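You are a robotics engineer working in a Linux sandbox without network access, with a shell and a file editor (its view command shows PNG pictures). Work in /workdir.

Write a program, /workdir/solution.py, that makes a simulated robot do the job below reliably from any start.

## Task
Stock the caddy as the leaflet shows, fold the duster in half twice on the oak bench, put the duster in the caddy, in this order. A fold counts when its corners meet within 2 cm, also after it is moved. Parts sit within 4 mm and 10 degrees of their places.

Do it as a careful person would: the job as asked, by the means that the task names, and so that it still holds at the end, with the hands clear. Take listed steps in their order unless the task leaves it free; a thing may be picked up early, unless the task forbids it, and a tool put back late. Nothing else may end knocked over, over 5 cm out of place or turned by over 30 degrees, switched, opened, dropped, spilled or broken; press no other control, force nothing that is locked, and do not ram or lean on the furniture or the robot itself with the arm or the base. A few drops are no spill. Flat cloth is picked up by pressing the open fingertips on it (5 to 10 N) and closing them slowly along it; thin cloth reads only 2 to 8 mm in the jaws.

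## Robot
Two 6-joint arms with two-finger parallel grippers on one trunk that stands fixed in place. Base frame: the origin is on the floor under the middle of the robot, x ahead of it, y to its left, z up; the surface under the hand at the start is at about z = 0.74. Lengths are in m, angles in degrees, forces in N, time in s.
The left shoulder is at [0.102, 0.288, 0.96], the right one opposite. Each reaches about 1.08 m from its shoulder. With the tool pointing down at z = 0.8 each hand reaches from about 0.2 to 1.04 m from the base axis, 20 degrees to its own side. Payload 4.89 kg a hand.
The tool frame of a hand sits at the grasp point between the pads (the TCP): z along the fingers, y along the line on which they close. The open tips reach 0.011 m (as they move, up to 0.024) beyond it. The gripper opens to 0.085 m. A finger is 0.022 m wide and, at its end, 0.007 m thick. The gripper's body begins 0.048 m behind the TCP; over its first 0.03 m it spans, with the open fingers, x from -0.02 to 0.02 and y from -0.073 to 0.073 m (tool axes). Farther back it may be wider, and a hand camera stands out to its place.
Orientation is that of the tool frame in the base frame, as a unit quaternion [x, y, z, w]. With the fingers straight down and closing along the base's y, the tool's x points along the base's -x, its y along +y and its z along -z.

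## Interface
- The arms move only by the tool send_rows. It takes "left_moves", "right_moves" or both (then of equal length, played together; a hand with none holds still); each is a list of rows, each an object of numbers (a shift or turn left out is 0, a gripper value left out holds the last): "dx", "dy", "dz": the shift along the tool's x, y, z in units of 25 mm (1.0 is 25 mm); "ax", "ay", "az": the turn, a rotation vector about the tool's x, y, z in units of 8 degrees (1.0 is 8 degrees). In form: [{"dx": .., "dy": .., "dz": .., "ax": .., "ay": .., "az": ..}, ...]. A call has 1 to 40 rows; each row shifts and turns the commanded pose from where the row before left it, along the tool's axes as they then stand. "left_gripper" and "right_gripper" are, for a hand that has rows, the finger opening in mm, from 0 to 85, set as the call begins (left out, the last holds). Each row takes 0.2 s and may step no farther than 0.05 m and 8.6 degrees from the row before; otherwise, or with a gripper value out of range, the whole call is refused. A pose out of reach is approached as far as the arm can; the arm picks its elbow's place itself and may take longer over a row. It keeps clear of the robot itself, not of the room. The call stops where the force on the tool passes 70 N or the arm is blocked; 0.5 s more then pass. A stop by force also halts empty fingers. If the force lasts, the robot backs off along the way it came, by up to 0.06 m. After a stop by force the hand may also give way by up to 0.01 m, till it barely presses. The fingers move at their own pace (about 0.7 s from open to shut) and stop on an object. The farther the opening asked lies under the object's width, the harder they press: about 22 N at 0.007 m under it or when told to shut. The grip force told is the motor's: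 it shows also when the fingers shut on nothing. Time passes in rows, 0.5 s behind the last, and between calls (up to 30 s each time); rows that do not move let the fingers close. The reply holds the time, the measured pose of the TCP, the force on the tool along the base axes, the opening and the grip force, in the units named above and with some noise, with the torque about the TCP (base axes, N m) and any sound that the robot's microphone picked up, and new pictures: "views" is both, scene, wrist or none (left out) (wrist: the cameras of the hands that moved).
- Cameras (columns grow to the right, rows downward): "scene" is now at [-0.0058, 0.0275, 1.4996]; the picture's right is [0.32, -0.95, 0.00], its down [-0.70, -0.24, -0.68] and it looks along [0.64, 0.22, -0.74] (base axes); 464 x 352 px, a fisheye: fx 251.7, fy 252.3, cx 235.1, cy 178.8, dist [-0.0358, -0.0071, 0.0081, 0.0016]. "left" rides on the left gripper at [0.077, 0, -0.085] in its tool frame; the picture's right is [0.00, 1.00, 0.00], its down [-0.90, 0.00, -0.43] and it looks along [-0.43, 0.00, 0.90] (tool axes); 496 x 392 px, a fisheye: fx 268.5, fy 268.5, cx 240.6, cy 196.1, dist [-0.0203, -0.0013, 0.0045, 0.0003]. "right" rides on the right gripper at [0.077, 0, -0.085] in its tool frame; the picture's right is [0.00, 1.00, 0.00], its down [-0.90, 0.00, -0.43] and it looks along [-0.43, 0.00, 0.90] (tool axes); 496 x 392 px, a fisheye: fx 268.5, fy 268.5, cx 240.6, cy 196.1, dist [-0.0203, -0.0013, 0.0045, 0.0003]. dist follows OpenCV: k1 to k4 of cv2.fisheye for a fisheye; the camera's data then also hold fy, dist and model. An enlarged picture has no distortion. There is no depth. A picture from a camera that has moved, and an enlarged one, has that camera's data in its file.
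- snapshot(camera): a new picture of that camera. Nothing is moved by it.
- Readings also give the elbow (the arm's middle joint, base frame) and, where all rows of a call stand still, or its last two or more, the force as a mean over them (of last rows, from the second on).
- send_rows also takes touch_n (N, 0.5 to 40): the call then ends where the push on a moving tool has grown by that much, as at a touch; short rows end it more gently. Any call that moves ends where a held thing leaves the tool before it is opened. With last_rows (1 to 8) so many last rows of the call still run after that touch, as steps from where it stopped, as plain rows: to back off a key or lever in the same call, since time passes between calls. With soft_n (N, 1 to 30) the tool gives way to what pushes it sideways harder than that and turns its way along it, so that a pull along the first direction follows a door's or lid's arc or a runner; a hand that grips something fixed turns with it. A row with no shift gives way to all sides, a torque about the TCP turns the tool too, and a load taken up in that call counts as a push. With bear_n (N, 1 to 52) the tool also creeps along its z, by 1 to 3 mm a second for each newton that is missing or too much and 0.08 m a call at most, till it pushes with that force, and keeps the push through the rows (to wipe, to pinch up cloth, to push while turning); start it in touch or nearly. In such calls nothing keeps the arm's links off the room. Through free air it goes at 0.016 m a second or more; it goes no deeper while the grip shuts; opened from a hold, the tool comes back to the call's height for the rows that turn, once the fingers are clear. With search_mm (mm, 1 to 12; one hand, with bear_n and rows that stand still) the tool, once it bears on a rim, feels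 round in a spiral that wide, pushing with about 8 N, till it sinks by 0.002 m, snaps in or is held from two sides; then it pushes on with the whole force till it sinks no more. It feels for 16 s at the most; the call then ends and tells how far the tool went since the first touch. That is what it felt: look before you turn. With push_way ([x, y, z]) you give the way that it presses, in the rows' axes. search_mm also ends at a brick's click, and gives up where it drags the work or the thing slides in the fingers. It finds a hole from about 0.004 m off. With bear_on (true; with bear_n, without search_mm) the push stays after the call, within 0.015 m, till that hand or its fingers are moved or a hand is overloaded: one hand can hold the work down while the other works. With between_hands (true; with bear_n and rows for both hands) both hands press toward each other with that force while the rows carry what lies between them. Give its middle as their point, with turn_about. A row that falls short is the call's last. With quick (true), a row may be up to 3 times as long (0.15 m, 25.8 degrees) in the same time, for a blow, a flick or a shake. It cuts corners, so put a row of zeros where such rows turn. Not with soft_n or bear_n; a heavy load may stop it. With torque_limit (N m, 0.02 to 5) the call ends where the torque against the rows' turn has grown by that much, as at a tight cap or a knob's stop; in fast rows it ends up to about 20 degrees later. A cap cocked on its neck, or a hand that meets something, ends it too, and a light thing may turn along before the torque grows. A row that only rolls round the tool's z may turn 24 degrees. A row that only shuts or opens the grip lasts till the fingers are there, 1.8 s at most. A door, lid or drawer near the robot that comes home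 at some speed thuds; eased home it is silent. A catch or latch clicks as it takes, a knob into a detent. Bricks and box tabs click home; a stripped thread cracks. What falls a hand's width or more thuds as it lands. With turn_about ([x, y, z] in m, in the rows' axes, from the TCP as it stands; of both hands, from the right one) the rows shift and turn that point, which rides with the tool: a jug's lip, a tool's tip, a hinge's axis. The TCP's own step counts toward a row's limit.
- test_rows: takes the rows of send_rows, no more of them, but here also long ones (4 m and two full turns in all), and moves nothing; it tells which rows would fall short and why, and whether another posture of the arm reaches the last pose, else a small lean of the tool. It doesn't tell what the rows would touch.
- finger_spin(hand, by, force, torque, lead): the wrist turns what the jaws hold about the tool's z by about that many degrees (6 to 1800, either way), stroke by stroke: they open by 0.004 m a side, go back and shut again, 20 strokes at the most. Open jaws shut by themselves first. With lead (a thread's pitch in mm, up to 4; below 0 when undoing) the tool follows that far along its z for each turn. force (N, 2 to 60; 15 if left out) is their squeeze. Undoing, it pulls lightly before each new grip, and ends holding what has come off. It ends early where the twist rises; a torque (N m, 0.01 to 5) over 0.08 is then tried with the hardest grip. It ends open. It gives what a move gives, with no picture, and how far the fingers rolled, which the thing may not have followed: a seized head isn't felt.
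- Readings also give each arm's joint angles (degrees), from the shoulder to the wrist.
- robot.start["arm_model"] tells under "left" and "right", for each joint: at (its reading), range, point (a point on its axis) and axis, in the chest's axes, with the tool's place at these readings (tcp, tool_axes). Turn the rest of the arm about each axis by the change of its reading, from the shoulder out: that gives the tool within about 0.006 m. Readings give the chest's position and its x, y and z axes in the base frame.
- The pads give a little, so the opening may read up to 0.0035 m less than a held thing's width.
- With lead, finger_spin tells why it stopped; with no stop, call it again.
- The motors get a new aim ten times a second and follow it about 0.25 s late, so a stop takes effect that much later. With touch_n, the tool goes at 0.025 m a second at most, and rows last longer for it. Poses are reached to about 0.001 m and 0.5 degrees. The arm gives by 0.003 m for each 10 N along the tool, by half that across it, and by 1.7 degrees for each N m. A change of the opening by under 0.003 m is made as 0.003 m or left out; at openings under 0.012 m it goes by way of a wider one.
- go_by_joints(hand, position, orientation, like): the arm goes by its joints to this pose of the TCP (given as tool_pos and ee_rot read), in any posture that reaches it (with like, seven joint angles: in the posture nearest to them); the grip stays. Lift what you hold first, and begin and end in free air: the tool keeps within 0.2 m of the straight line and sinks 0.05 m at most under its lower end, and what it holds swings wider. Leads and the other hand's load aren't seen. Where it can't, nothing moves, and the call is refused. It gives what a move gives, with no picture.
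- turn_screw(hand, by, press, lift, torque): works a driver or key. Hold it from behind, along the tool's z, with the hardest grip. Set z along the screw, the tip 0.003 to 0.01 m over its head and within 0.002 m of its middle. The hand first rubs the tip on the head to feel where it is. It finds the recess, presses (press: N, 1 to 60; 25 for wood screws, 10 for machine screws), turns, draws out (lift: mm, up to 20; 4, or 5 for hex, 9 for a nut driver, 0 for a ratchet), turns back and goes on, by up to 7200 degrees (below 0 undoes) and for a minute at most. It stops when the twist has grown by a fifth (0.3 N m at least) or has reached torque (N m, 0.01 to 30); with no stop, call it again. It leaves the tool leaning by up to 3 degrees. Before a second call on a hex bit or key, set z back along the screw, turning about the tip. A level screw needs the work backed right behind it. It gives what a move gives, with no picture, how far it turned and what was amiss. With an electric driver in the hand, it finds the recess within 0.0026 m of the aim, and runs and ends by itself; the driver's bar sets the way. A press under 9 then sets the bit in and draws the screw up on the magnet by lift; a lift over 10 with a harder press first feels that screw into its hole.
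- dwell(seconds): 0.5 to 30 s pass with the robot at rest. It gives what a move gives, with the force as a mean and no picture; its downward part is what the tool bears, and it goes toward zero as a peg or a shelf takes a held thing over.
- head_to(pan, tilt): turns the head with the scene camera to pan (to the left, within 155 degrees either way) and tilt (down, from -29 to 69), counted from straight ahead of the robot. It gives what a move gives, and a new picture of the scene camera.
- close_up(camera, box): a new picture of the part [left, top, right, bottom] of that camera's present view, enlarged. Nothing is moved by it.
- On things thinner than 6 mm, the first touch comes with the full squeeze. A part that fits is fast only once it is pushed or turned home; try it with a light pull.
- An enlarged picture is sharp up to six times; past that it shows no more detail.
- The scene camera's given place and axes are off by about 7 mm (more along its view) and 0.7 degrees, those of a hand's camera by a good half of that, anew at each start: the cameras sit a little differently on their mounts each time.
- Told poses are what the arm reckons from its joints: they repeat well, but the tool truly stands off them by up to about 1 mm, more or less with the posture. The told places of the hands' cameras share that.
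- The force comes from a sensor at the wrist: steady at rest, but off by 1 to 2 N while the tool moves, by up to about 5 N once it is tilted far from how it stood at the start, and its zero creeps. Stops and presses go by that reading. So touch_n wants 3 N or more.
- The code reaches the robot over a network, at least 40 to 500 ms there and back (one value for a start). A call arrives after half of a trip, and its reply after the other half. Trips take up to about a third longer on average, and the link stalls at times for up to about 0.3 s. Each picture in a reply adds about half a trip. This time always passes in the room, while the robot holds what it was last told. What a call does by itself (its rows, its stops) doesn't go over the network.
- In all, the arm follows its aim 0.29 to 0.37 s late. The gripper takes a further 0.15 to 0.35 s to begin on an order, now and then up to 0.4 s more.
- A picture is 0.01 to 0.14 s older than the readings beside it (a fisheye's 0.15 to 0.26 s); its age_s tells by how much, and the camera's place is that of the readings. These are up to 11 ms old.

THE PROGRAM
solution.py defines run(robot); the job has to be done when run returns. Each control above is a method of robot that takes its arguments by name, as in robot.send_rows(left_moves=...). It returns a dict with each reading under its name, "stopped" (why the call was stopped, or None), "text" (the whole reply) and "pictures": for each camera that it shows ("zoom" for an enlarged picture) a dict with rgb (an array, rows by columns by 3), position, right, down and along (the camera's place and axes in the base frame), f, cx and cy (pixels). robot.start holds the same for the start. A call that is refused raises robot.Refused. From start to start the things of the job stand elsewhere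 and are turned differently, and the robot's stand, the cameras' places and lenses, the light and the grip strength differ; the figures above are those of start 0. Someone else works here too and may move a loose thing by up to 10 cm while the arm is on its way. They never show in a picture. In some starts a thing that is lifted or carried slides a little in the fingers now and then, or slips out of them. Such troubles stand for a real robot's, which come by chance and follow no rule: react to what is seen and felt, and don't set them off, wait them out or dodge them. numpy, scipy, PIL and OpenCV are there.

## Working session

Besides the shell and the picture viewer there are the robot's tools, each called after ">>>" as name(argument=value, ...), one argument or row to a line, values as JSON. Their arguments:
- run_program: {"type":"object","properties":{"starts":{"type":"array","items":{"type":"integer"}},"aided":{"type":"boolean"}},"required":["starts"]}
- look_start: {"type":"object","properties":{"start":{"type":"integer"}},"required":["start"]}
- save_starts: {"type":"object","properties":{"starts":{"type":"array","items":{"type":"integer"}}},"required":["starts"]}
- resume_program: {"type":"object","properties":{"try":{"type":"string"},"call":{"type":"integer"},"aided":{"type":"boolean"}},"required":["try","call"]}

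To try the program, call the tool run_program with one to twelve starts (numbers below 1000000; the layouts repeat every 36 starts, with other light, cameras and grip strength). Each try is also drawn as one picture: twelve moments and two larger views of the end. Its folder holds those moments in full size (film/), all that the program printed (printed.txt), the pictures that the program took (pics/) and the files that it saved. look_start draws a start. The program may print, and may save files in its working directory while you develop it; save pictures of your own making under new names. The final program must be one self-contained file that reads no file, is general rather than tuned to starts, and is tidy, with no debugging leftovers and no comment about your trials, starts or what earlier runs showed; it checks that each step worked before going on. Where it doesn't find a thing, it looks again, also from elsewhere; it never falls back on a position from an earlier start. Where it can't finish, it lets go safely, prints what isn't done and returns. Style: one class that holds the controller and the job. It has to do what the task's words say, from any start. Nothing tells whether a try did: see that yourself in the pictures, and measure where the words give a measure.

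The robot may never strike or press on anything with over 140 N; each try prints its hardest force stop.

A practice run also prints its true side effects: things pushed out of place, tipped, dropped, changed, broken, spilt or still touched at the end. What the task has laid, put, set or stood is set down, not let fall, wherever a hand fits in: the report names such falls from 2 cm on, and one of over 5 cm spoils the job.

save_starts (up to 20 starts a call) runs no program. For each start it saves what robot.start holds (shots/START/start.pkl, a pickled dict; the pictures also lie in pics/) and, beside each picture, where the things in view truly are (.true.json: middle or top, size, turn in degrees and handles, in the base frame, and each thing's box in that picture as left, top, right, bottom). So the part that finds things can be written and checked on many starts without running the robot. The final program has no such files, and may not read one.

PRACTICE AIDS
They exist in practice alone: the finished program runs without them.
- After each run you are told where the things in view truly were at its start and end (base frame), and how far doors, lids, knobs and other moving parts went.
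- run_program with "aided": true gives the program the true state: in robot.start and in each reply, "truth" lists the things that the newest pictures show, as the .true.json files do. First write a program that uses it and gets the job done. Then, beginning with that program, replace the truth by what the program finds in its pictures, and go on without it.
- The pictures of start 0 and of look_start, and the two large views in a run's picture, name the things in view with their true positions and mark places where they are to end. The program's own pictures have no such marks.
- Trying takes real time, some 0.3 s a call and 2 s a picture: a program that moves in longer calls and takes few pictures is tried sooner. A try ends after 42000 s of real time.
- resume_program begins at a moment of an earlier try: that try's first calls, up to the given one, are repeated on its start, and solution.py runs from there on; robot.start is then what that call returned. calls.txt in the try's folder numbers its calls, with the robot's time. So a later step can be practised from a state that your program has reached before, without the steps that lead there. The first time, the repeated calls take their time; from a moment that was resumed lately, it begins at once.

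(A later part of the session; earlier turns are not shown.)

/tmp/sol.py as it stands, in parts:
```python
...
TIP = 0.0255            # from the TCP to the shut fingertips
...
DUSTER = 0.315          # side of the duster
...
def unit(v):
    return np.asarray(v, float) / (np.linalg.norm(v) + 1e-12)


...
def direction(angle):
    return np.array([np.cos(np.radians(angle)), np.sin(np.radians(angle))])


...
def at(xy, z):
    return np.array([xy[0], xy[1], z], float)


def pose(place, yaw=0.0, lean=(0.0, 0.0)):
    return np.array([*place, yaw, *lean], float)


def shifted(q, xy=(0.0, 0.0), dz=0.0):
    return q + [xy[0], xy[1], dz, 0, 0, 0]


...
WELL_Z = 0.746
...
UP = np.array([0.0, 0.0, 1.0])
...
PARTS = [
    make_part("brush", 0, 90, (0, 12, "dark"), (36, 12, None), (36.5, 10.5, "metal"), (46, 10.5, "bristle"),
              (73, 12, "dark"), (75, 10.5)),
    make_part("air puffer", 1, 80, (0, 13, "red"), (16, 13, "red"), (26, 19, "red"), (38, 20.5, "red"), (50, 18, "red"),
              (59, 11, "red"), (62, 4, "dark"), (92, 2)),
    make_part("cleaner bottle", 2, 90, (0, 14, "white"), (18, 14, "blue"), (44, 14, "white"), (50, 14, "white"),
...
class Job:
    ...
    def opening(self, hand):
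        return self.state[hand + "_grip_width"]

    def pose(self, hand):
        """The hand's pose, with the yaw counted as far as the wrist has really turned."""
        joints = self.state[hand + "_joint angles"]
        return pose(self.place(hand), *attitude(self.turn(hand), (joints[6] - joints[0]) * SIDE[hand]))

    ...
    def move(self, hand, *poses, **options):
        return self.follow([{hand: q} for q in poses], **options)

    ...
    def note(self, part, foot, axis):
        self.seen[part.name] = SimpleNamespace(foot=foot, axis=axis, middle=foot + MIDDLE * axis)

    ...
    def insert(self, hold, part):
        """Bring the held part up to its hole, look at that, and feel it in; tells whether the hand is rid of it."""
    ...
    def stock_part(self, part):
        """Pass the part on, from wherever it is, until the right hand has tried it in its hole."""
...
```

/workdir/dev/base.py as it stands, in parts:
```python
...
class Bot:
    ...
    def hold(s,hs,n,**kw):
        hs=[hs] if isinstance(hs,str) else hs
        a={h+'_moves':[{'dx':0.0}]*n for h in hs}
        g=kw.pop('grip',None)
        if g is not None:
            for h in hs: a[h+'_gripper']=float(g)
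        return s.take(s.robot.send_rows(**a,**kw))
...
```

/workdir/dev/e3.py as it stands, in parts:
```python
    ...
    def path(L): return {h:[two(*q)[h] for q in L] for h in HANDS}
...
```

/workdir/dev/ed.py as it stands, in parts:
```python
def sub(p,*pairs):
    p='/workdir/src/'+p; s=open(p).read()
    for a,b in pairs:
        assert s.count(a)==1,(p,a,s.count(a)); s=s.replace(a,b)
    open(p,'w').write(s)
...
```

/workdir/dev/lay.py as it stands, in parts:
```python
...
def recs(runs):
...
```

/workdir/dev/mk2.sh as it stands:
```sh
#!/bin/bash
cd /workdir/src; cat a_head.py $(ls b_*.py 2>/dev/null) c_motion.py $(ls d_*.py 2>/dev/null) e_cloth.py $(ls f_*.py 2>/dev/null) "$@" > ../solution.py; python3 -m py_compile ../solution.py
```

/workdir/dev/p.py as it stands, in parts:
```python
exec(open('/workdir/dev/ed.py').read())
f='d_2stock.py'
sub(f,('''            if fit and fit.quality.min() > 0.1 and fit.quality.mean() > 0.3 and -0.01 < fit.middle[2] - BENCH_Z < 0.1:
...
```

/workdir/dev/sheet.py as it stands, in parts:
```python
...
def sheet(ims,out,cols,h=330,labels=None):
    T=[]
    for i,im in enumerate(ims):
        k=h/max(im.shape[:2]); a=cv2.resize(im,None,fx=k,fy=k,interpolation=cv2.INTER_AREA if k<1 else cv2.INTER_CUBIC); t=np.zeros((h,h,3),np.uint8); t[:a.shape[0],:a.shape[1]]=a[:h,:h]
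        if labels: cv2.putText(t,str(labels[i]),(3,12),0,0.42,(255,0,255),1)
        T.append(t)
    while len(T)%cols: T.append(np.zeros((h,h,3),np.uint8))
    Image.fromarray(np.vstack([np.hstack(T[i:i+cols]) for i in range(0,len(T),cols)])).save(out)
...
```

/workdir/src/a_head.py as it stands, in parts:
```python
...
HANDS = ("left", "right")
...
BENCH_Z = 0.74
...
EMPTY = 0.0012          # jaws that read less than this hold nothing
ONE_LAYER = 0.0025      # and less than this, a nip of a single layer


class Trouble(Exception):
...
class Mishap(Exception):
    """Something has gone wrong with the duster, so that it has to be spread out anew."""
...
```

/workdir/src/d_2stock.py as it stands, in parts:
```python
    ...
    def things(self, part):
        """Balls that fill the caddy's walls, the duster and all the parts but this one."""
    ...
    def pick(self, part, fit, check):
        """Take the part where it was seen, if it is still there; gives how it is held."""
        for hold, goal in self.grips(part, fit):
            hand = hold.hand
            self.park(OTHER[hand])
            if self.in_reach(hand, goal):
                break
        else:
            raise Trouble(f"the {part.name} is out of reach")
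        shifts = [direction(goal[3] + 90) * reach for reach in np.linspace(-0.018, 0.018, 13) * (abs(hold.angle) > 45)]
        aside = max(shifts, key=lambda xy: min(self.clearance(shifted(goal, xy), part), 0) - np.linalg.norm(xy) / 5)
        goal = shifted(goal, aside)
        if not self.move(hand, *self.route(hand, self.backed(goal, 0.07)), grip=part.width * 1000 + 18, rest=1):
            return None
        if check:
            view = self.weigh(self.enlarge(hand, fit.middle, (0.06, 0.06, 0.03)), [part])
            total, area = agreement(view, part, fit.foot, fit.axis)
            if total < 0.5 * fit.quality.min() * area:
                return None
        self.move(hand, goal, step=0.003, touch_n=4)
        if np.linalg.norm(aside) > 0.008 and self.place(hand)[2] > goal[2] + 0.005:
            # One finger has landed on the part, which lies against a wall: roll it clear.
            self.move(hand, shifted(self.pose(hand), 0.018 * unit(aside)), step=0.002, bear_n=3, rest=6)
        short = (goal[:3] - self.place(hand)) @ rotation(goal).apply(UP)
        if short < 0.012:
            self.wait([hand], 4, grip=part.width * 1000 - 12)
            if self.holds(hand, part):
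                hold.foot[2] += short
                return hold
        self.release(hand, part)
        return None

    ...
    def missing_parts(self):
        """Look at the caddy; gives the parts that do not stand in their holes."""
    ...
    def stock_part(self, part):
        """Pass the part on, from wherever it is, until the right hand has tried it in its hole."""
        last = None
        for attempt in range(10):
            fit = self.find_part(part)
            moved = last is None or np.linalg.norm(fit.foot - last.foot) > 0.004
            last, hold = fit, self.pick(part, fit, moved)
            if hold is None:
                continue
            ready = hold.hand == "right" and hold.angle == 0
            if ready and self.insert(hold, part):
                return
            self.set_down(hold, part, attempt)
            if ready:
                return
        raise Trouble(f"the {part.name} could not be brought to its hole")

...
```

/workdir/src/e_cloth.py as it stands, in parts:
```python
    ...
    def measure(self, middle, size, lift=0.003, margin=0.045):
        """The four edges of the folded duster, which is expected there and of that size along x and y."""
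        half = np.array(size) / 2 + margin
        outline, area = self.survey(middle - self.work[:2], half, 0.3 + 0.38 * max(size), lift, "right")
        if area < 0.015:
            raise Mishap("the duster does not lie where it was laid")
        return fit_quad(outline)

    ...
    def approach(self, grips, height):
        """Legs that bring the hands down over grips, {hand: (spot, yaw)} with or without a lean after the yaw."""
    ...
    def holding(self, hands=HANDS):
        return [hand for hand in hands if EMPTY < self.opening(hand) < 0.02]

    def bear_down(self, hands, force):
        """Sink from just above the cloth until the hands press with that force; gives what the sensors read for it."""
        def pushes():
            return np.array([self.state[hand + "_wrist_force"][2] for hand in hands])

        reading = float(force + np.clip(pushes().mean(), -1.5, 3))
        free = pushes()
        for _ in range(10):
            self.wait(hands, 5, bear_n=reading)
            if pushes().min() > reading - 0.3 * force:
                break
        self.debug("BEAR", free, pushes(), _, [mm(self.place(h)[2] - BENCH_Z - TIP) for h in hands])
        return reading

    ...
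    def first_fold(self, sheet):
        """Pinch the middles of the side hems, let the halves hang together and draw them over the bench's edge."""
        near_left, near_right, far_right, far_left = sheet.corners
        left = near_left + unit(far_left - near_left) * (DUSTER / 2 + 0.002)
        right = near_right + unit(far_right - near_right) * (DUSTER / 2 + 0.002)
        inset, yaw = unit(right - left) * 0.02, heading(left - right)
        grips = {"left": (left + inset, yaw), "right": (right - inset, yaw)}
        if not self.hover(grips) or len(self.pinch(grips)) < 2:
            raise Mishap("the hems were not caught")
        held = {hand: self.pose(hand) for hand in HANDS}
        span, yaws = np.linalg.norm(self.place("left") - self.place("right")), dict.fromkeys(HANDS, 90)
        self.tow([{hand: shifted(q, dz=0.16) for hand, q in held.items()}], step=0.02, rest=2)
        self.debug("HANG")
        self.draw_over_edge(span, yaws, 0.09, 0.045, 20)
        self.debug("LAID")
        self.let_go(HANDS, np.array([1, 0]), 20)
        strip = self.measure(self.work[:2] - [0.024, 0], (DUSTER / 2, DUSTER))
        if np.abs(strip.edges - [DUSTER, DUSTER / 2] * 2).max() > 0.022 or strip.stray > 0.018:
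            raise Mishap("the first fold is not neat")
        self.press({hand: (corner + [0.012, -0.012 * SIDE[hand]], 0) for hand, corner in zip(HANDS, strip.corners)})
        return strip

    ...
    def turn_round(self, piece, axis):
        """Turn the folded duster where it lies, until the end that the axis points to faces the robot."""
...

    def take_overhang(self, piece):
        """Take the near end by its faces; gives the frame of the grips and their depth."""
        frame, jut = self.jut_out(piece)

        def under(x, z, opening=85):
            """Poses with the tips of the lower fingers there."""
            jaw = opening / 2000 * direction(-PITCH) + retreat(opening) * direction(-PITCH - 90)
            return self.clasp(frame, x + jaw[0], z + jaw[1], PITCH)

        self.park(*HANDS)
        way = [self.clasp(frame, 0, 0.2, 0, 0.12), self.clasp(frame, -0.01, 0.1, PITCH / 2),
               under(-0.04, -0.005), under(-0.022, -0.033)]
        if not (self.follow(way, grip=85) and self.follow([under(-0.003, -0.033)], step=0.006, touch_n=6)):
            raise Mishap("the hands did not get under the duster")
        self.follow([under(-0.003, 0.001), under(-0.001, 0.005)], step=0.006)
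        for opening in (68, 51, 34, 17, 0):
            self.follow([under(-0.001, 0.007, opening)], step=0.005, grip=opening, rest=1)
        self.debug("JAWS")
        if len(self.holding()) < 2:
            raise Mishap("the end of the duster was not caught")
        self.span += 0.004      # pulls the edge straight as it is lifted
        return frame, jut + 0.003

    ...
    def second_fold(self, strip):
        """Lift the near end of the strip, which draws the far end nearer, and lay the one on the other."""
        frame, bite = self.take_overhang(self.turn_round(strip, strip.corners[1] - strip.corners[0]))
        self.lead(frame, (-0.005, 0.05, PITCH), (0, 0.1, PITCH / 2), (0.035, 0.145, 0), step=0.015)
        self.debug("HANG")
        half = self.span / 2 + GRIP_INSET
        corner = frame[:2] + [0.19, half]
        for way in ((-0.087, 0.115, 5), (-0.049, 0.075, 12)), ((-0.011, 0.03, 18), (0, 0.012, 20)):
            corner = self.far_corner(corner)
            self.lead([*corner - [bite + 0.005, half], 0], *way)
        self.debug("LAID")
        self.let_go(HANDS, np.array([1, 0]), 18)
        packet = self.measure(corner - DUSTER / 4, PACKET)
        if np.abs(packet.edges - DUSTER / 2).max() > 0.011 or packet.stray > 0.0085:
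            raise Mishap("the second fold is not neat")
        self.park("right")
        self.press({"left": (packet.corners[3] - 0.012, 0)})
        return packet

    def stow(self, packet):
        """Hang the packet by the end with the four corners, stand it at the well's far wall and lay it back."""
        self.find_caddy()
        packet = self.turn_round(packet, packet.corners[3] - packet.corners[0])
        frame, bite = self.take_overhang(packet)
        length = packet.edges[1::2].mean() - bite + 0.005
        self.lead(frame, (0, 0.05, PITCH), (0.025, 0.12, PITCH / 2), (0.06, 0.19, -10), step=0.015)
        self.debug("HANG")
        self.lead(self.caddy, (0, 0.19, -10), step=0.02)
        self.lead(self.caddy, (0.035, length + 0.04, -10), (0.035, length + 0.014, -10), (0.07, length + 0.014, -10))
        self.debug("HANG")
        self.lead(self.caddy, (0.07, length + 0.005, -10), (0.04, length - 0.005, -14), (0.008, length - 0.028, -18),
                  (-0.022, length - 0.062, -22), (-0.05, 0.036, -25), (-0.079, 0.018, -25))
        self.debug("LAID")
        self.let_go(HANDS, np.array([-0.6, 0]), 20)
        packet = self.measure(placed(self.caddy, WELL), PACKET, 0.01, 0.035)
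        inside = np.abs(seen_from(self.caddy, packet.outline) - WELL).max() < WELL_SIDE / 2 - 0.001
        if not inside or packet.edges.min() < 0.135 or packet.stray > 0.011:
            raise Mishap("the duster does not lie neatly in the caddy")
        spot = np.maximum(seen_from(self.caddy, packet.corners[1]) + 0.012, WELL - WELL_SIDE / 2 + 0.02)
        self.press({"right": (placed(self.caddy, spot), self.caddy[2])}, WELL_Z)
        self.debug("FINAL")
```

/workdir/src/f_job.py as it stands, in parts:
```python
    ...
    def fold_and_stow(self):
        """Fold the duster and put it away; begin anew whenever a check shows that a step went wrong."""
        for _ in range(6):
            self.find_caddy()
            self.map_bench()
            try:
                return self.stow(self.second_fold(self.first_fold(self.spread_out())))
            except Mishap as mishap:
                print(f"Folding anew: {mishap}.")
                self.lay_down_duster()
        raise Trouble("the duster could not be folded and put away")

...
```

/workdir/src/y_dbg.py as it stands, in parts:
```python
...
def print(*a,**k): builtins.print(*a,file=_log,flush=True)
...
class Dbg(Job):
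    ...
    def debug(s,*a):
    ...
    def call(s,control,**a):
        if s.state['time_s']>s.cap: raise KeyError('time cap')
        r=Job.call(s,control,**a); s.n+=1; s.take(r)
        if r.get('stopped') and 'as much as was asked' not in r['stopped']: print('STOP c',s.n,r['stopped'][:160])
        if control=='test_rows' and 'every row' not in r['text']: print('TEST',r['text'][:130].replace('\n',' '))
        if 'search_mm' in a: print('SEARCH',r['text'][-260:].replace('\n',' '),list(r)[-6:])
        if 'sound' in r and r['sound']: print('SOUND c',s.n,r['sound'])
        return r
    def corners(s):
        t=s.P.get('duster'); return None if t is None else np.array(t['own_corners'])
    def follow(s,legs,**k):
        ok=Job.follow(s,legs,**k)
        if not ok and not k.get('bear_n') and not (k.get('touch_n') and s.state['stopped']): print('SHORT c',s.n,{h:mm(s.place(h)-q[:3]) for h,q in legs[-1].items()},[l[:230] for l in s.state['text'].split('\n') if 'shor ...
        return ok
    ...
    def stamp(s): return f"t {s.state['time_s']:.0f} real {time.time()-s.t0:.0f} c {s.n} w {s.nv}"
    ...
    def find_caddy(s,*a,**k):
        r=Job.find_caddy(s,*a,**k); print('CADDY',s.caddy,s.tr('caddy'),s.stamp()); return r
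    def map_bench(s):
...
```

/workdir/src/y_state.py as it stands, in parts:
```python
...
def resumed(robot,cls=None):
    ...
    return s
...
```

```bash
cd /workdir; grep -v "^INHAND\|^  LOC\|^SCAN\|truth:\|^seated" runs/069_start266/log.txt | tail -42 | cut -c1-210; cat dev/mkres.py; grep -n "PICK\|RELEASE\|CADDY\|STOP\|MAP" runs/069_start265/log.txt | head -20 | cut -c1-170
```

```text
SURVEY area 0.0501 None t 953 real 1938 c 489 w 166
MEASURE turn_round edges [156.2, 315.7, 159.4, 319.6] stray 5.5 gaps [2.5, 1.5, 1.0, 7.9] rel [[-164.7, 66.2], [-149.8, -89.3], [165.3, -70.4], [154.1, 88.7]]
     TRUE [[-164.3, 64.8, 6.0], [-159.3, 63.8, 1.0], [154.7, 81.8, 1.0], [146.7, 86.8, 1.0]] d01,12,23,30,02,13 [7, 315, 9, 312, 319, 307] t 953 real 1938 c 489 w 166
JUT [-3.9, -16.0] [-3.8, -15.8] 3.7
SURVEY area 0.0495 None t 974 real 1987 c 496 w 167
MEASURE jut_out edges [157.6, 313.9, 158.4, 313.7] stray 5.3 gaps [2.3, 2.6, 1.3, 7.0] rel [[-184.6, -20.0], [-184.8, -177.5], [129.0, -180.5], [129.1, -22.2]]
     TRUE [[-188.3, -21.2, -1.0], [-182.3, -22.2, -5.0], [128.7, -27.2, 1.0], [120.7, -22.2, 1.0]] d01,12,23,30,02,13 [7, 311, 9, 309, 317, 303] t 974 real 1987 c 496 w 167
JUT [24.2, 20.1] [18.6, 18.6] -0.5
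JAWS [[-1, 142, 1], [3, 142, -6], [308, 142, -28], [300, 147, -28]] open [2.4, 2.4]
HANG [[2, 148, -2], [1, 148, -10], [218, 143, -167], [211, 148, -167]] D [8, 268, 9, 266, 272, 262] c 508
FAR [81.5, -22.7] [[77.7, -23.2, 1.0], [84.7, -28.2, 1.0]]
FAR [84.0, -22.2] [[77.7, -23.2, 1.0], [84.7, -28.2, 1.0]]
LAID [[0, 147, -2], [-3, 146, -8], [26, 145, -35], [20, 150, -35]] D [7, 40, 8, 39, 42, 36] c 513
SURVEY area 0.0252 None t 1027 real 2166 c 519 w 170
MEASURE second_fold edges [158.2, 156.6, 158.9, 161.6] stray 3.6 gaps [2.2, 0.6, 2.2, 5.3] rel [[-75.8, -22.3], [-69.4, -180.4], [87.2, -182.0], [85.8, -23.0]]
     TRUE [[80.7, -24.2, 6.0], [70.7, -28.2, 17.0], [85.7, -28.2, 1.0], [79.7, -23.2, 1.0]] d01,12,23,30,02,13 [15, 22, 8, 5, 8, 19] t 1027 real 2166 c 519 w 170
CADDY [ 0.6488 -0.2273  0.    ] [0.649, -0.226, 0.755] t 1048 real 2199 c 526 w 171
SURVEY area 0.0251 None t 1074 real 2266 c 533 w 172
MEASURE turn_round edges [156.8, 160.8, 158.6, 158.0] stray 2.6 gaps [2.2, 4.2, 3.2, 0.9] rel [[-84.0, -26.7], [-75.5, -183.2], [85.2, -180.2], [73.9, -22.0]]
     TRUE [[-71.3, -182.2, 6.0], [-61.3, -177.2, 17.0], [-75.3, -179.2, 1.0], [-69.3, -184.2, 1.0]] d01,12,23,30,02,13 [16, 21, 8, 6, 7, 19] t 1074 real 2266 c 533 w 172
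JUT [-84.2, -91.3] [-84.3, -91.3] 1.4
SURVEY area 0.0250 None t 1094 real 2325 c 540 w 173
MEASURE jut_out edges [157.9, 160.1, 158.7, 154.5] stray 2.4 gaps [1.2, 4.4, 3.0, 0.9] rel [[-185.1, -26.5], [-181.9, -184.3], [-21.8, -183.4], [-30.6, -24.9]]
     TRUE [[-178.3, -183.2, 5.0], [-168.3, -178.2, 17.0], [-182.3, -180.2, 0.0], [-176.3, -184.2, 0.0]] d01,12,23,30,02,13 [16, 22, 7, 5, 7, 20] t 1094 real 2325 c 540 w 173
JUT [21.0, 15.9] [18.8, 14.9] 0.4
SURVEY area 0.0248 None t 1112 real 2369 c 547 w 174
MEASURE jut_out edges [157.6, 158.0, 158.8, 155.3] stray 2.2 gaps [0.8, 2.3, 3.2, 0.2] rel [[-186.7, -26.6], [-182.6, -184.1], [-24.6, -184.8], [-31.4, -26.1]]
     TRUE [[-181.3, -182.2, 4.0], [-171.3, -178.2, 16.0], [-183.3, -179.2, -5.0], [-179.3, -184.2, 0.0]] d01,12,23,30,02,13 [16, 24, 8, 5, 10, 19] t 1112 real 2369 c 547 w 174
JUT [21.6, 18.5] [19.5, 15.5] -0.1
JAWS [[7, -6, -10], [11, -6, -14], [7, -2, -12], [9, -8, -14]] open [4.0, 4.4]
HANG [[2, -7, -12], [4, -7, -18], [1, -3, -14], [2, -9, -17]] D [6, 6, 7, 5, 5, 3] c 559
HANG [[3, -6, -11], [4, -6, -17], [1, -3, -13], [3, -8, -16]] D [6, 6, 6, 5, 4, 2] c 562
LAID [[5, -7, -11], [8, -6, -16], [4, -3, -13], [6, -8, -16]] D [6, 6, 6, 5, 5, 3] c 564
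SURVEY area 0.0244 None t 1172 real 2611 c 570 w 175
MEASURE stow edges [155.8, 154.3, 160.1, 154.0] stray 2.4 gaps [0.5, 2.9, 2.3, 2.2] rel [[-86.6, -258.5], [-85.8, -414.2], [68.6, -415.7], [67.4, -255.6]]
     TRUE [[-82.3, -411.2, 18.0], [-70.3, -409.2, 29.0], [-86.3, -409.2, 7.0], [-85.3, -410.2, 10.0]] d01,12,23,30,02,13 [16, 27, 3, 9, 12, 24] t 1172 real 2611 c 570 w 175
SURVEY area 0.0244 None t 1185 real 2642 c 576 w 176
MEASURE debug edges [154.9, 155.3, 160.4, 153.7] stray 2.8 gaps [0.9, 4.4, 2.6, 1.9] rel [[-86.6, -258.4], [-86.8, -413.3], [68.5, -415.9], [67.0, -255.5]]
     TRUE [[-83.3, -411.2, 12.0], [-71.3, -411.2, 24.0], [-87.3, -408.2, 7.0], [-85.3, -410.2, 7.0]] d01,12,23,30,02,13 [17, 24, 3, 5, 7, 22] t 1185 real 2642 c 576 w 176
CADDY [ 0.6488 -0.2273  0.    ] [0.649, -0.226, 0.755] t 1188 real 2646 c 578 w 177
Done: the caddy is stocked, and the duster lies in it, folded twice.
END t 1192 real 2650 c 579 w 177
import sys,glob,json,pickle,numpy as np
T=[]
for pat in sys.argv[1:]:
  for r in sorted(glob.glob(f'/workdir/runs/{pat}*')):
    W=[pickle.load(open(f,'rb')) for f in sorted(glob.glob(r+'/w*.pkl'))]; d=W[-1]
    R=lambda a:np.round(a,5).tolist()
    T.append(dict(name=r.split('/')[-1],keys=[R(w['pose'][:3]) for w in W if w['hand']=='right' and w['work'] is not None],caddy=R(d['caddy']),work=R(d['work']),edge=float(d['edge']),board=R(d['board']),mount={h:R(v) for h,v in d['mount'].items()}))
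open('/workdir/src/y_state.py','w').write('STATES='+repr(T)+'''
class Rob:
    def __init__(s,r): s.r=r; s.start=dict(r.start); s.start['pictures']={h:r.snapshot(camera=h)['pictures'][h] for h in HANDS}
    def __getattr__(s,k): return getattr(s.r,k)
def resumed(robot,cls=None):
    rb=Rob(robot); s=(cls or Dbg)(rb); s.call('dwell',seconds=0.5)
    st=min(STATES,key=lambda t:np.abs(np.subtract(t['keys'],s.place('right'))).sum(1).min()); print('STATE',st['name']); s.name=st['name']
    s.caddy,s.work,s.board=(np.array(st[k]) for k in('caddy','work','board')); s.edge=st['edge']; s.mount={h:np.array(v) for h,v in st['mount'].items()}
    return s
def shot(s,tag,hand=None,half=0.13,dz=-0.08):
    """scene zoom on what hangs under the right hand; true corners in the tool frame"""
    c=s.place('right')+[0,0,dz]
    if hand: v=s.enlarge(hand,c,(half,)*3)
    else:
        if not hasattr(s,'scene'): s.scene=s.call('snapshot',camera='scene')['pictures']['scene']
        p=s.scene; w=SimpleNamespace(dist=p['dist'],place=np.array(p['position']),axes=np.c_[p['right'],p['down'],p['along']],focus=np.array([p['f'],p['fy']]),centre=np.array([p['cx'],p['cy']]))
        px=project(w,c); b=np.clip([px[0]-55,px[1]-50,px[0]+55,px[1]+50],0,[464,352,464,352]).astype(int).tolist(); v=SimpleNamespace(rgb=s.call('close_up',camera='scene',box=b)['pictures']['zoom']['rgb'])
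    s.k+=1; Image.fromarray(v.rgb).save(f's{s.k:02d}_{tag}.png'); C=s.corners()
    print('SHOT',tag,np.round(1000*(C-s.place('right'))).astype(int).tolist(),'maxd',round(1000*np.linalg.norm(C[:,None]-C,axis=-1).max()))
''')
1:CADDY [ 0.546 -0.38   0.   ] [0.548, -0.375, 0.755] t 7 real 8 c 3 w 1
4:MAP edge-caddy -0.1895 work [ 0.5261 -0.0396  0.74  ] board [0.5136 0.2627] [0.548, 0.265, 0.744] t 55 real 65 c 24 w 11
12:PICK brush ('right', 0, 0.0236, array([ 0.537,  0.243,  0.796, 41.836, -0.321, -0.123])) t 89 real 104 c 38 w 16
51:STOP c 76 stopped in row 4 (right hand): the held thing left the tool; the commanded pose is now the measured one
53:RELEASE right [  0.5707  -0.2895   0.8444 -53.3865  -1.9943   2.1574] [0.4, -0.1, 0.1] 0.0124 t 132 real 179 c 77 w 34
55:RELEASE right [  0.5682  -0.2869   0.9191 -53.3865  -1.9943   2.1574] [0.2, 0.1, -0.7] 0.0384 t 135 real 183 c 79 w 34
56:CADDY [ 0.5476 -0.3763  0.    ] [0.548, -0.375, 0.755] t 142 real 191 c 83 w 35
66:RELEASE right [ 0.5494 -0.2803  0.775   4.8148  0.1145  0.0048] [-1.6, -0.5, 1.4] 0.0296 t 166 real 223 c 92 w 38
67:PICK brush None t 170 real 227 c 94 w 38
70:RELEASE right [ 0.5486 -0.2816  0.7753  3.6693 -0.1072 -0.2328] [-0.6, 1.4, 0.5] 0.0296 t 193 real 253 c 103 w 41
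71:PICK brush None t 196 real 257 c 105 w 41
76:RELEASE right [ 0.5498 -0.2789  0.7763  4.1276 -0.1187  0.1104] [-0.2, -0.3, 1.4] 0.0296 t 219 real 285 c 113 w 43
77:PICK brush None t 223 real 289 c 115 w 43
80:RELEASE right [ 0.5478 -0.2798  0.7763  3.8985  0.3437  0.0117] [0.0, 0.1, 0.5] 0.0296 t 246 real 317 c 123 w 45
81:PICK brush None t 249 real 321 c 125 w 45
84:RELEASE right [ 0.5496 -0.2796  0.7768  3.6693  0.1183 -0.1109] [0.3, 1.4, 0.5] 0.0296 t 272 real 348 c 133 w 47
85:PICK brush None t 275 real 353 c 135 w 47
88:RELEASE right [ 0.5487 -0.2796  0.7773  3.4367 -0.0069  0.229 ] [-0.2, 1.6, 0.4] 0.0296 t 298 real 379 c 143 w 49
89:PICK brush None t 302 real 383 c 145 w 49
92:RELEASE right [ 0.5487 -0.2811  0.776   4.0131  0.008  -0.2291] [-0.2, 1.8, 0.8] 0.0296 t 324 real 410 c 153 w 51
```

```bash
cd /workdir; cat dev/ed.py; python - <<'E'
exec(open('/workdir/dev/ed.py').read())
sub('e_cloth.py',
("((-0.087, 0.115, 5), (-0.049, 0.075, 12)), ((-0.011, 0.03, 18), (0, 0.012, 20)):","((-0.09, 0.115, 5), (-0.052, 0.075, 12)), ((-0.014, 0.038, 18), (0, 0.027, 20)):"),
("[bite + 0.005, half]","[bite + 0.002, half]"),
("(-0.05, 0.036, -25), (-0.079, 0.018, -25))","(-0.05, 0.052, -25), (-0.067, 0.042, -25))"),
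)
sub('d_2stock.py',
("""        shifts = [direction(goal[3] + 90) * reach for reach in np.linspace(-0.018, 0.018, 13) * (abs(hold.angle) > 45)]
""","""        roomy = max((direction(goal[3] + turn) for turn in (90, -90)), key=lambda way: np.linalg.norm(
            self.things(part)[:, :3] - fit.middle - at(way * 0.012, 0), axis=1).min())
        shifts = [roomy * reach for reach in np.linspace(0, 0.018, 7) * (abs(hold.angle) > 45)]
"""),
("""            self.move(hand, shifted(self.pose(hand), 0.018 * unit(aside)), step=0.002, bear_n=3, rest=6)
""","""            push = np.clip(self.state[hand + "_wrist_force"][2], 3, 6)
            self.move(hand, shifted(self.pose(hand), 0.02 * roomy), step=0.002, bear_n=float(push), rest=6)
"""),
("""            if hold is None:
                continue
""","""            if hold is None:
                self.missing_parts()
                continue
"""))
E
cat > src/z5.py <<'E'
def run(robot):
    s=resumed(robot); s.cap=s.state['time_s']+500
    try:
        strip=s.measure(s.work[:2],(DUSTER,DUSTER))
        def skip(piece,axis): del s.turn_round; return piece
        s.turn_round=skip
        s.stow(s.second_fold(strip)); print('DONE',s.stamp())
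        C=s.corners(); top=C[C[:,2].argmax()]
        for dx,f,T in ((0.008,8,15),(0.026,20,3)):
            s.follow(s.approach({'right':(top[:2]+[dx,0.012],0)},WELL_Z+TIP+0.018),grip=0,rest=2); r=s.bear_down(['right'],f); s.call('dwell',seconds=T)
            s.move('right',shifted(s.pose('right'),dz=0.04)); s.debug('FINAL')
    except Exception: print(traceback.format_exc()[-400:])
E
python dev/mkres.py 069_start266; bash dev/mk2.sh y_dbg.py y_state.py z5.py; sed -n 486,492p runs/069_start266/calls.txt | cut -c1-150
```

```text
def sub(p,*pairs):
    p='/workdir/src/'+p; s=open(p).read()
    for a,b in pairs:
        assert s.count(a)==1,(p,a,s.count(a)); s=s.replace(a,b)
    open(p,'w').write(s)
def cut(p,a,b,new):
    p='/workdir/src/'+p; s=open(p).read(); i=s.index(a); j=s.index(b,i) if b else len(s)
    open(p,'w').write(s[:i]+new+s[j:])
486 947.7 s send_rows
487 949.5 s send_rows
488 953.4 s send_rows
489 953.8 s close_up
490 959.7 s send_rows
491 961.8 s send_rows
492 963.8 s send_rows
```

>>> resume_program(
  try="069_start266",
  call=489,
  aided=true,
)

```text
start 266: the program ran to its end; ended at 1234 s after 106 calls; force stops 1, the hardest at 70 N; side effects: none; picture: runs/070_start266/film.png
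truly, at the start (base frame, m): stubby brush middle [0.528, 0.395, 0.786], turned -60.0 degrees; air puffer middle [0.636, 0.39, 0.795], turned 159.0 degrees; cleaner bottle middle [0.815, 0.394, 0.754], turned 90.0 degrees; swab tube middle [0.555, 0.347, 0.783], turned -6.0 degrees; duster middle [0.695, 0.109, 0.759], its own corners [[0.635, 0.093, 0.741], [0.598, 0.155, 0.741], [0.695, 0.086, 0.774], [0.718, 0.04, 0.741]], 20% lying open; oak bench top [0.778, 0.08, 0.74], turned -90.0 degrees; caddy top [0.621, -0.225, 0.746], turned -90.0 degrees; cleaning job board middle [0.648, 0.415, 0.744], turned -90.0 degrees; caddy middle [0.648, -0.225, 0.755], turned -90.0 degrees
truly, at the end (base frame, m): stubby brush middle [0.752, -0.151, 0.791], turned -24.0 degrees; air puffer middle [0.752, -0.203, 0.8], turned 148.0 degrees; cleaner bottle middle [0.751, -0.258, 0.79], turned -3.0 degrees; swab tube middle [0.751, -0.305, 0.788], turned -7.0 degrees; duster middle [0.62, -0.231, 0.75], its own corners [[0.542, -0.307, 0.751], [0.553, -0.306, 0.762], [0.546, -0.306, 0.747], [0.549, -0.309, 0.747]], 26% lying open; oak bench top [0.778, 0.08, 0.74], turned -90.0 degrees; caddy top [0.622, -0.226, 0.746], turned -90.0 degrees; caddy middle [0.649, -0.226, 0.755], turned -90.0 degrees; cleaning job board middle [0.648, 0.415, 0.744], turned -90.0 degrees; leaflet middle [0.923, 0.06, 0.873], turned -87.0 degrees
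truly, parts that move: door lever turns from 0 (shut) to 40 (open) degrees: -0 at the start, -0 to -0 on the way, -0 at the end
```

```bash
cd /workdir; cut -c1-200 runs/070_start266/log.txt | grep -v SURVEY
```

```text
STATE 069_start266
SHORT c 2 {'right': [-3.8, -0.6, -4.9]} ['right hand out of reach, approached as far as the arm can: row 2 (row 2: joint 3 at its end (1 is at the shoulder); short by 0.006 m and 3.0 degrees)']
MEASURE run edges [156.2, 315.8, 159.6, 319.8] stray 5.7 gaps [3.0, 1.5, 0.8, 8.0] rel [[-164.6, 66.5], [-149.7, -88.9], [165.5, -70.0], [154.3, 89.1]]
     TRUE [[-164.3, 64.8, 6.0], [-159.3, 63.8, 1.0], [154.7, 81.8, 1.0], [146.7, 86.8, 1.0]] d01,12,23,30,02,13 [7, 315, 9, 312, 319, 307] t 958 real 1437 c 3 w 1
JUT [-4.1, -16.2] [-4.0, -16.0] 3.7
   truth: duster [0.597, 0.012, 0.742] tilt None yaw None c 7
MEASURE jut_out edges [157.6, 313.2, 158.3, 313.0] stray 5.2 gaps [1.6, 3.2, 1.4, 7.1] rel [[-184.3, -20.6], [-185.0, -178.2], [128.1, -181.7], [128.6, -23.4]]
     TRUE [[-188.3, -21.2, -2.0], [-182.3, -22.2, -5.0], [127.7, -28.2, 1.0], [120.7, -23.2, 1.0]] d01,12,23,30,02,13 [7, 310, 9, 309, 316, 303] t 979 real 1477 c 10 w 2
JUT [25.5, 21.7] [19.2, 19.2] -0.6
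   truth: duster [0.593, 0.011, 0.743] tilt None yaw None c 19
JAWS [[1, 143, 0], [5, 142, -7], [310, 138, -28], [303, 144, -28]] open [2.8, 2.4]
   truth: duster [0.576, 0.011, 0.788] tilt None yaw None c 21
HANG [[0, 147, -3], [-1, 146, -10], [217, 141, -168], [209, 147, -168]] D [7, 269, 10, 266, 273, 263] c 22
FAR [81.5, -24.1] [[77.6, -24.2, 1.0], [85.6, -30.2, 1.0]]
   truth: duster [0.614, 0.009, 0.76] tilt None yaw None c 24
FAR [85.0, -23.6] [[77.6, -24.2, 1.0], [85.6, -30.2, 1.0]]
   truth: duster [0.635, 0.009, 0.748] tilt None yaw None c 26
LAID [[-1, 147, -2], [-3, 147, -8], [22, 145, -50], [15, 150, -50]] D [7, 49, 9, 51, 53, 46] c 27
MEASURE second_fold edges [156.5, 155.6, 161.0, 158.3] stray 2.8 gaps [1.2, 1.2, 2.5, 2.9] rel [[-68.7, -23.4], [-71.3, -179.8], [84.2, -185.3], [89.6, -24.4]]
     TRUE [[88.6, -26.2, 6.0], [78.6, -30.2, 17.0], [85.6, -30.2, 1.0], [78.6, -24.2, 1.0]] d01,12,23,30,02,13 [15, 17, 9, 11, 7, 17] t 1031 real 1639 c 33 w 5
CADDY [ 0.6488 -0.2273  0.    ] [0.649, -0.226, 0.755] t 1054 real 1683 c 41 w 6
   truth: duster [0.627, 0.003, 0.744] tilt None yaw None c 45
MEASURE turn_round edges [159.1, 159.1, 157.0, 156.8] stray 2.2 gaps [3.0, 1.7, 1.9, 1.3] rel [[-79.5, -25.6], [-77.7, -184.7], [81.4, -182.3], [77.3, -25.4]]
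     TRUE [[-78.3, -181.2, 5.0], [-69.3, -177.2, 16.0], [-75.3, -179.2, 1.0], [-68.3, -184.2, 1.0]] d01,12,23,30,02,13 [15, 16, 9, 11, 5, 17] t 1080 real 1765 c 48 w 7
JUT [-88.0, -90.0] [-88.0, -90.0] 0.5
   truth: duster [0.517, 0.002, 0.744] tilt None yaw None c 52
MEASURE jut_out edges [160.1, 159.5, 156.9, 154.7] stray 2.3 gaps [1.6, 3.5, 1.7, 0.8] rel [[-187.0, -25.5], [-188.0, -185.6], [-28.5, -183.4], [-32.4, -26.6]]
     TRUE [[-188.3, -182.2, 4.0], [-179.3, -178.2, 16.0], [-184.3, -179.2, -5.0], [-178.3, -185.2, 0.0]] d01,12,23,30,02,13 [16, 22, 10, 11, 10, 17] t 1101 real 1811 c 55 w 8
JUT [20.7, 19.7] [19.7, 19.7] 0.2
MEASURE jut_out edges [159.9, 159.3, 156.7, 154.7] stray 2.9 gaps [1.1, 3.7, 1.9, 0.9] rel [[-188.3, -25.5], [-189.5, -185.4], [-30.2, -183.1], [-33.6, -26.5]]
     TRUE [[-190.3, -182.2, 3.0], [-180.3, -177.2, 16.0], [-184.3, -179.2, -7.0], [-179.3, -184.2, -1.0]] d01,12,23,30,02,13 [17, 23, 9, 12, 12, 18] t 1119 real 1848 c 62 w 9
JUT [22.8, 21.8] [20.8, 21.8] 0.2
   truth: duster [0.509, 0.003, 0.746] tilt None yaw None c 71
JAWS [[-1, -2, 2], [5, -4, -5], [3, 0, -7], [6, -6, -10]] open [4.0, 4.4]
   truth: duster [0.523, 0.004, 0.872] tilt None yaw None c 73
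   truth: duster [0.52, 0.004, 0.872] tilt None yaw None c 74
HANG [[0, -2, 2], [3, -4, -7], [0, 0, -8], [2, -7, -11]] D [10, 5, 8, 14, 10, 5] c 74
   truth: duster [0.652, -0.228, 0.875] tilt None yaw None c 75
   truth: duster [0.716, -0.228, 0.837] tilt None yaw None c 76
HANG [[0, -1, 3], [2, -3, -7], [0, 1, -7], [1, -6, -11]] D [10, 4, 8, 15, 10, 5] c 77
   truth: duster [0.625, -0.23, 0.761] tilt None yaw None c 78
LAID [[-1, -1, 3], [4, -3, -6], [2, 1, -7], [4, -6, -10]] D [10, 5, 8, 15, 11, 5] c 79
   truth: duster [0.622, -0.231, 0.753] tilt None yaw None c 80
   truth: duster [0.62, -0.232, 0.75] tilt None yaw None c 81
MEASURE stow edges [156.2, 160.0, 157.3, 154.1] stray 2.9 gaps [1.2, 0.9, 2.0, 1.1] rel [[-84.0, -261.4], [-84.7, -417.6], [75.3, -416.4], [70.1, -259.2]]
     TRUE [[-86.3, -416.2, 12.0], [-75.3, -414.2, 23.0], [-82.3, -415.2, 7.0], [-79.3, -418.2, 7.0]] d01,12,23,30,02,13 [16, 17, 4, 9, 6, 17] t 1178 real 2097 c 85 w 10
MEASURE debug edges [156.8, 160.1, 157.1, 154.2] stray 2.9 gaps [1.4, 1.6, 1.9, 1.1] rel [[-84.1, -261.6], [-84.7, -418.4], [75.4, -416.3], [70.1, -259.3]]
     TRUE [[-86.3, -416.2, 11.0], [-75.3, -414.2, 22.0], [-82.3, -415.2, 7.0], [-79.3, -418.2, 7.0]] d01,12,23,30,02,13 [16, 17, 4, 8, 6, 16] t 1190 real 2138 c 91 w 11
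DONE t 1190 real 2138 c 91 w 11
MEASURE debug edges [156.6, 160.1, 157.2, 154.7] stray 2.1 gaps [1.3, 1.6, 1.4, 1.6] rel [[-83.9, -261.7], [-84.6, -418.3], [75.5, -416.3], [70.8, -259.1]]
     TRUE [[-85.3, -416.2, 11.0], [-74.3, -414.2, 22.0], [-82.3, -415.2, 7.0], [-79.3, -418.2, 7.0]] d01,12,23,30,02,13 [16, 17, 4, 7, 5, 16] t 1219 real 2260 c 98 w 12
BEAR [0.] [21.2] 0 [8.8]
SHORT c 102 {'right': [-0.7, -0.3, -8.9]} []
MEASURE debug edges [157.1, 159.6, 156.5, 154.5] stray 2.5 gaps [2.1, 1.7, 1.0, 1.2] rel [[-83.5, -260.8], [-83.6, -417.9], [76.0, -415.3], [71.0, -258.9]]
     TRUE [[-85.3, -416.2, 11.0], [-74.3, -415.2, 22.0], [-81.3, -415.2, 7.0], [-78.3, -418.2, 7.0]] d01,12,23,30,02,13 [16, 17, 4, 8, 6, 16] t 1233 real 2312 c 104 w 13
```

```bash
cd /workdir; python - <<'E'
import sys; sys.path.insert(0,'dev')
from lay import *
for R in recs(['065','066','069']):
    C=R['F1']['C'][R['order']]; S=R['S']; f=R['F1']
    sh=R['SQ']; a=sh[0]-sh[1]; b=(sh[3]-sh[0]+sh[2]-sh[1]); shear=np.degrees(np.arcsin(a@b/np.linalg.norm(a)/np.linalg.norm(b)))
    print(R['name'][:3]+R['name'][9:],'S',np.round(R['sedges']).astype(int),'g',np.round(R['sgaps']).astype(int),'s%.0f'%R['sstray'],'z',S[:,2].astype(int),'sh%4.1f'%shear,'| L %3.0f,%3.0f,%2.0f R %3.0f,%3.0f,%2.0f'%(*(C[1]-C[0]),*(C[2]-C[3])),np.round(f['edges']).astype(int),'g',np.round(f['gaps']).astype(int),'s%.0f'%f['stray'],R.get('jaws',''))
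E
```

```text
065235 S [316 285 312 285] g [7 5 2 0] s6 z [ 1 10 11  8] sh 0.7 | L   6,  7, 3 R  -6, 12,10 [326 161 315 151] g [10  9  2  3] s10 [[2.8, 2.4], [4.1, 4.3]]
066252 S [319 270 301 267] g [7 7 3 1] s14 z [ 2  1 12  9] sh 1.7 | L  -6, -9, 5 R  -5,-11, 3 [325 157 310 160] g [9 4 1 1] s6 [[2.8, 2.8], [4.3, 4.3]]
066253 S [312 312 316 318] g [ 6  4  4 10] s8 z [ 1  1  9 16] sh-1.2 | L   0,  0, 2 R  -1,  1, 2 [318 157 316 160] g [5 5 2 1] s5 [[2.7, 2.7], [4.4, 4.4]]
066254 S [319 290 309 278] g [4 6 2 7] s7 z [1 1 3 8] sh 0.8 | L  -3,  1, 2 R   0,  2, 2 [316 158 317 159] g [3 4 1 0] s4 
066254 S [314 269 307 292] g [9 2 2 0] s11 z [ 1  7 25  7] sh-2.1 | L   5,  4, 3 R  -4,  7, 3 [342 165 284 149] g [24  8  3  4] s27 
066254 S [314 301 309 305] g [ 5  6  1 20] s15 z [ 7  1 11  3] sh-0.6 | L -24, 36, 6 R  -3,  5,-1 [321 156 312 160] g [7 7 2 1] s6 
066255 S [312 285 314 283] g [1 5 2 0] s4 z [3 3 8 5] sh 1.1 | L  -4, -3, 3 R   0, -3, 6 [320 157 313 158] g [4 4 1 1] s4 
066255 S [312 270 314 275] g [ 5  1 21  1] s15 z [12 10  1  1] sh 0.8 | L   2, -7,13 R   0, -6,10 [319 157 314 158] g [5 3 2 1] s4 [[2.4, 2.4], [4.1, 4.8]]
066256 S [314 283 314 287] g [ 4  3 10  2] s9 z [ 1  7 17  5] sh 0.9 | L  -1, -5, 1 R  -3, -4, 3 [320 158 313 159] g [5 4 2 1] s4 [[2.4, 2.4], [4.1, 4.1]]
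066257 S [315 310 311 314] g [3 4 3 9] s10 z [11  1 17 24] sh 0.1 | L   0, -3, 8 R  -1,  2, 1 [316 158 314 159] g [4 3 1 1] s5 
066257 S [312 285 316 285] g [2 1 4 3] s7 z [8 9 7 6] sh-0.1 | L   1,  8, 6 R  -6, 10, 7 [321 159 314 157] g [3 7 1 1] s6 
066257 S [314 303 312 320] g [ 7  1  2 10] s7 z [ 1 13 20 16] sh-1.7 | L   2,  7, 1 R  -3, 14,15 [328 156 310 160] g [9 7 2 1] s6 [[2.8, 2.4], [3.6, 4.0]]
066258 S [317 287 314 286] g [5 5 4 2] s5 z [ 1  3  3 10] sh 0.7 | L -14, -5, 0 R   2, -7, 3 [322 160 312 154] g [10  6  2  3] s7 
066258 S [313 267 318 270] g [5 5 5 6] s6 z [1 1 3 6] sh-1.1 | L  -1,  2, 1 R  -2,  4, 3 [317 157 316 159] g [3 6 1 2] s4 [[3.6, 10.7], [4.0, 4.8]]
066258 S [313 284 317 289] g [8 2 1 4] s6 z [ 1  9 20 22] sh-0.8 | L  -1,  2, 1 R  -3,  5,12 [320 158 314 159] g [7 6 2 1] s6 [[2.3, 2.3], [4.0, 4.4]]
066259 S [312 316 313 308] g [4 2 7 1] s5 z [ 4  4 16  8] sh 0.0 | L   1,  1, 2 R  -1,  2, 5 [318 158 313 158] g [4 4 1 2] s5 
066259 S [317 315 305 293] g [3 7 7 4] s14 z [ 2  1 16 11] sh 1.5 | L  -7, -7, 5 R  -5, -5, 1 [324 158 309 159] g [8 6 1 3] s6 [[2.4, 2.4]]
066259 S [315 284 313 286] g [6 6 2 4] s7 z [10  1 23 19] sh 0.1 | L  -6,  7, 8 R  -4, 11,-2 [320 157 313 158] g [5 5 1 0] s5 [[2.4, 12.0], [4.0, 6.7]]
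066260 S [312 311 315 315] g [ 4  4  4 14] s12 z [ 3  1 16 17] sh 0.5 | L  -1, -4, 4 R  -3, -1, 2 [320 159 312 159] g [5 4 3 2] s5 
066260 S [316 286 315 288] g [4 5 2 5] s4 z [ 5  2 11  7] sh 0.0 | L  -1,  3, 5 R  -1,  2, 4 [319 158 317 159] g [5 4 1 1] s4 
066260 S [317 308 315 311] g [4 3 3 9] s9 z [ 2 10 21 19] sh-0.1 | L  -1,  1, 4 R   2,  3, 9 [319 159 319 161] g [5 4 1 1] s3 
066260 S [316 317 312 313] g [ 4  8 12  1] s9 z [ 5  2 19  7] sh-0.5 | L  -1,  3, 6 R   1,  9, 8 [320 158 314 159] g [6 5 1 1] s5 [[2.8, 2.3]]
066261 S [311 278 309 283] g [3 5 3 3] s8 z [ 1  1 11 24] sh 1.7 | L  -8,-10, 1 R  -1,-10, 0 [324 156 312 159] g [12  5 11  0] s8 
066262 S [312 284 315 284] g [ 5  3 12  0] s8 z [ 6  1 23  6] sh-0.2 | L  -3, -5, 7 R  -3, -3, 1 [318 157 315 158] g [3 3 1 1] s4 [[2.5, 2.5], [4.0, 4.3]]
066263 S [314 293 312 304] g [ 7  8 11  5] s12 z [ 1  1 13 12] sh 1.3 | L  -9, -7, 0 R   1, -6, 2 [326 158 309 161] g [12 10  3  1] s8 [[2.4, 2.4], [4.1, 4.4]]
069264 S [317 282 301 286] g [6 4 3 1] s5 z [ 1  2 15  7] sh-1.4 | L  -1,  6, 2 R  -3,  7, 4 [320 156 311 159] g [5 6 2 1] s6 [[2.7, 2.4], [4.4, 6.4]]
069266 S [313 312 312 317] g [4 3 2 4] s4 z [ 1  4 17  7] sh 1.5 | L  -5, -7, 0 R  -1, -5, 6 [323 158 314 159] g [9 3 0 1] s7 [[2.4, 2.4], [4.0, 4.4]]
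069267 S [313 295 309 304] g [6 8 5 4] s11 z [1 1 1 1] sh 2.2 | L -22,-16,-1 R  -1, -9,-1 [323 157 317 155] g [15  7  1  1] s12 [[2.3, 2.3], [5.7, 3.0]]
069268 S [317 297 313 304] g [ 4 11  2  2] s8 z [1 1 1 2] sh-0.0 | L  -3,  2, 1 R   4,  3, 2 [315 159 316 158] g [3 6 2 1] s6 [[2.4, 2.4], [4.1, 4.1]]
069269 S [320 278 310 289] g [7 5 3 4] s6 z [ 1  1 27 11] sh-0.6 | L  -2,  3, 1 R  -2,  2, 3 [318 158 315 160] g [7 4 1 0] s6 [[2.5, 2.5], [3.9, 3.9]]
069270 S [316 284 314 284] g [5 5 1 8] s5 z [11  1 16 20] sh 0.3 | L  -4, -6,11 R   0, -2, 4 [318 158 315 161] g [6 5 1 1] s5 [[2.8, 2.4], [4.4, 6.8]]
069271 S [313 283 311 283] g [15  3  2  4] s15 z [14  5  7  6] sh 1.2 | L  24,-23,15 R  -2, -5, 4 [319 157 314 159] g [5 2 1 1] s5 [[2.7, 2.3], [4.6, 4.9]]
069272 S [312 318 314 314] g [5 3 9 8] s8 z [ 1  4 20 18] sh 0.7 | L  -7, -9, 1 R  -4, -5, 6 [323 159 317 158] g [10  3  2  1] s8 [[2.7, 2.5], [4.0, 4.5]]
069273 S [314 317 312 314] g [3 4 4 9] s8 z [ 8  3 13  1] sh 1.2 | L   1, -2, 6 R  -2, -2, 3 [317 159 313 158] g [4 5 1 1] s4 [[2.4, 2.4], [4.0, 4.4]]
069274 S [314 285 313 285] g [4 6 2 0] s6 z [ 3  1  5 18] sh 0.3 | L  -3, -2, 2 R  -2,  1, 5 [315 158 316 161] g [4 4 2 1] s5 [[2.9, 2.9], [4.1, 4.9]]
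069275 S [311 312 316 317] g [3 3 3 8] s9 z [12  1  5 17] sh-0.8 | L   0, -3,11 R  -2, -1, 2 [315 155 314 159] g [5 2 1 1] s5 [[2.4, 2.4], [4.1, 4.1]]
```

```bash
cd /workdir; python - <<'E'
exec(open('/workdir/dev/ed.py').read())
sub('e_cloth.py',
("""                if near < 0.008 and far < 0.017 and max(left, right) < 0.052 and abs(left - right) < 0.025 \\
                        and sheet.stray < 0.016:
                    return sheet
""","""                whole = near < 0.008 and far < 0.017 and max(left, right) < 0.052 and abs(left - right) < 0.025
                if whole and sheet.stray < 0.013 and sheet.gaps.max() < 0.0135:
                    return sheet
"""),
("""        if np.abs(strip.edges - [DUSTER, DUSTER / 2] * 2).max() > 0.022 or strip.stray > 0.018:
""","""        misfit = np.abs(strip.edges - [DUSTER, DUSTER / 2] * 2).max()
        if misfit > 0.0085 or strip.stray > 0.0095 or strip.gaps.max() > 0.0105:
"""),
('''    def take_overhang(self, piece):
        """Take the near end by its faces; gives the frame of the grips and their depth."""''',
'''    def take_overhang(self, piece, layers):
        """Take all layers of the near end by their faces; gives the frame of the grips and their depth."""'''),
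("""        if len(self.holding()) < 2:
            raise Mishap("the end of the duster was not caught")
""","""        thinnest, thickest = CLASPED[layers]
        if not all(thinnest < self.opening(hand) < thickest for hand in HANDS):
            raise Mishap("the end of the duster was not caught cleanly")
"""),
("self.take_overhang(self.turn_round(strip, strip.corners[1] - strip.corners[0]))","self.take_overhang(self.turn_round(strip, strip.corners[1] - strip.corners[0]), 2)"),
("self.take_overhang(packet)","self.take_overhang(packet, 4)"),
)
sub('a_head.py',("""of a single layer
""","""of a single layer
CLASPED = {2: (0.002, 0.006), 4: (0.0034, 0.008)}       # what the jaws read on so many flat layers
"""))
sub('f_job.py',("for _ in range(6):","for _ in range(10):"))
E
cat > src/z3.py <<'E'
def run(robot):
    s=resumed(robot); s.cap=s.state['time_s']+260
    try:
        s.find_caddy(); s.map_bench(); s.note(PARTS[0],at(s.caddy[:2]+[0,0.08],BENCH_Z),UP); s.stock_part(PARTS[0]); s.missing_parts(); print('DONE',s.stamp())
    except Exception: print(traceback.format_exc()[-400:])
E
python dev/mkres.py 069_start265; bash dev/mk2.sh y_dbg.py y_state.py z3.py
```

```text
(no output)
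```

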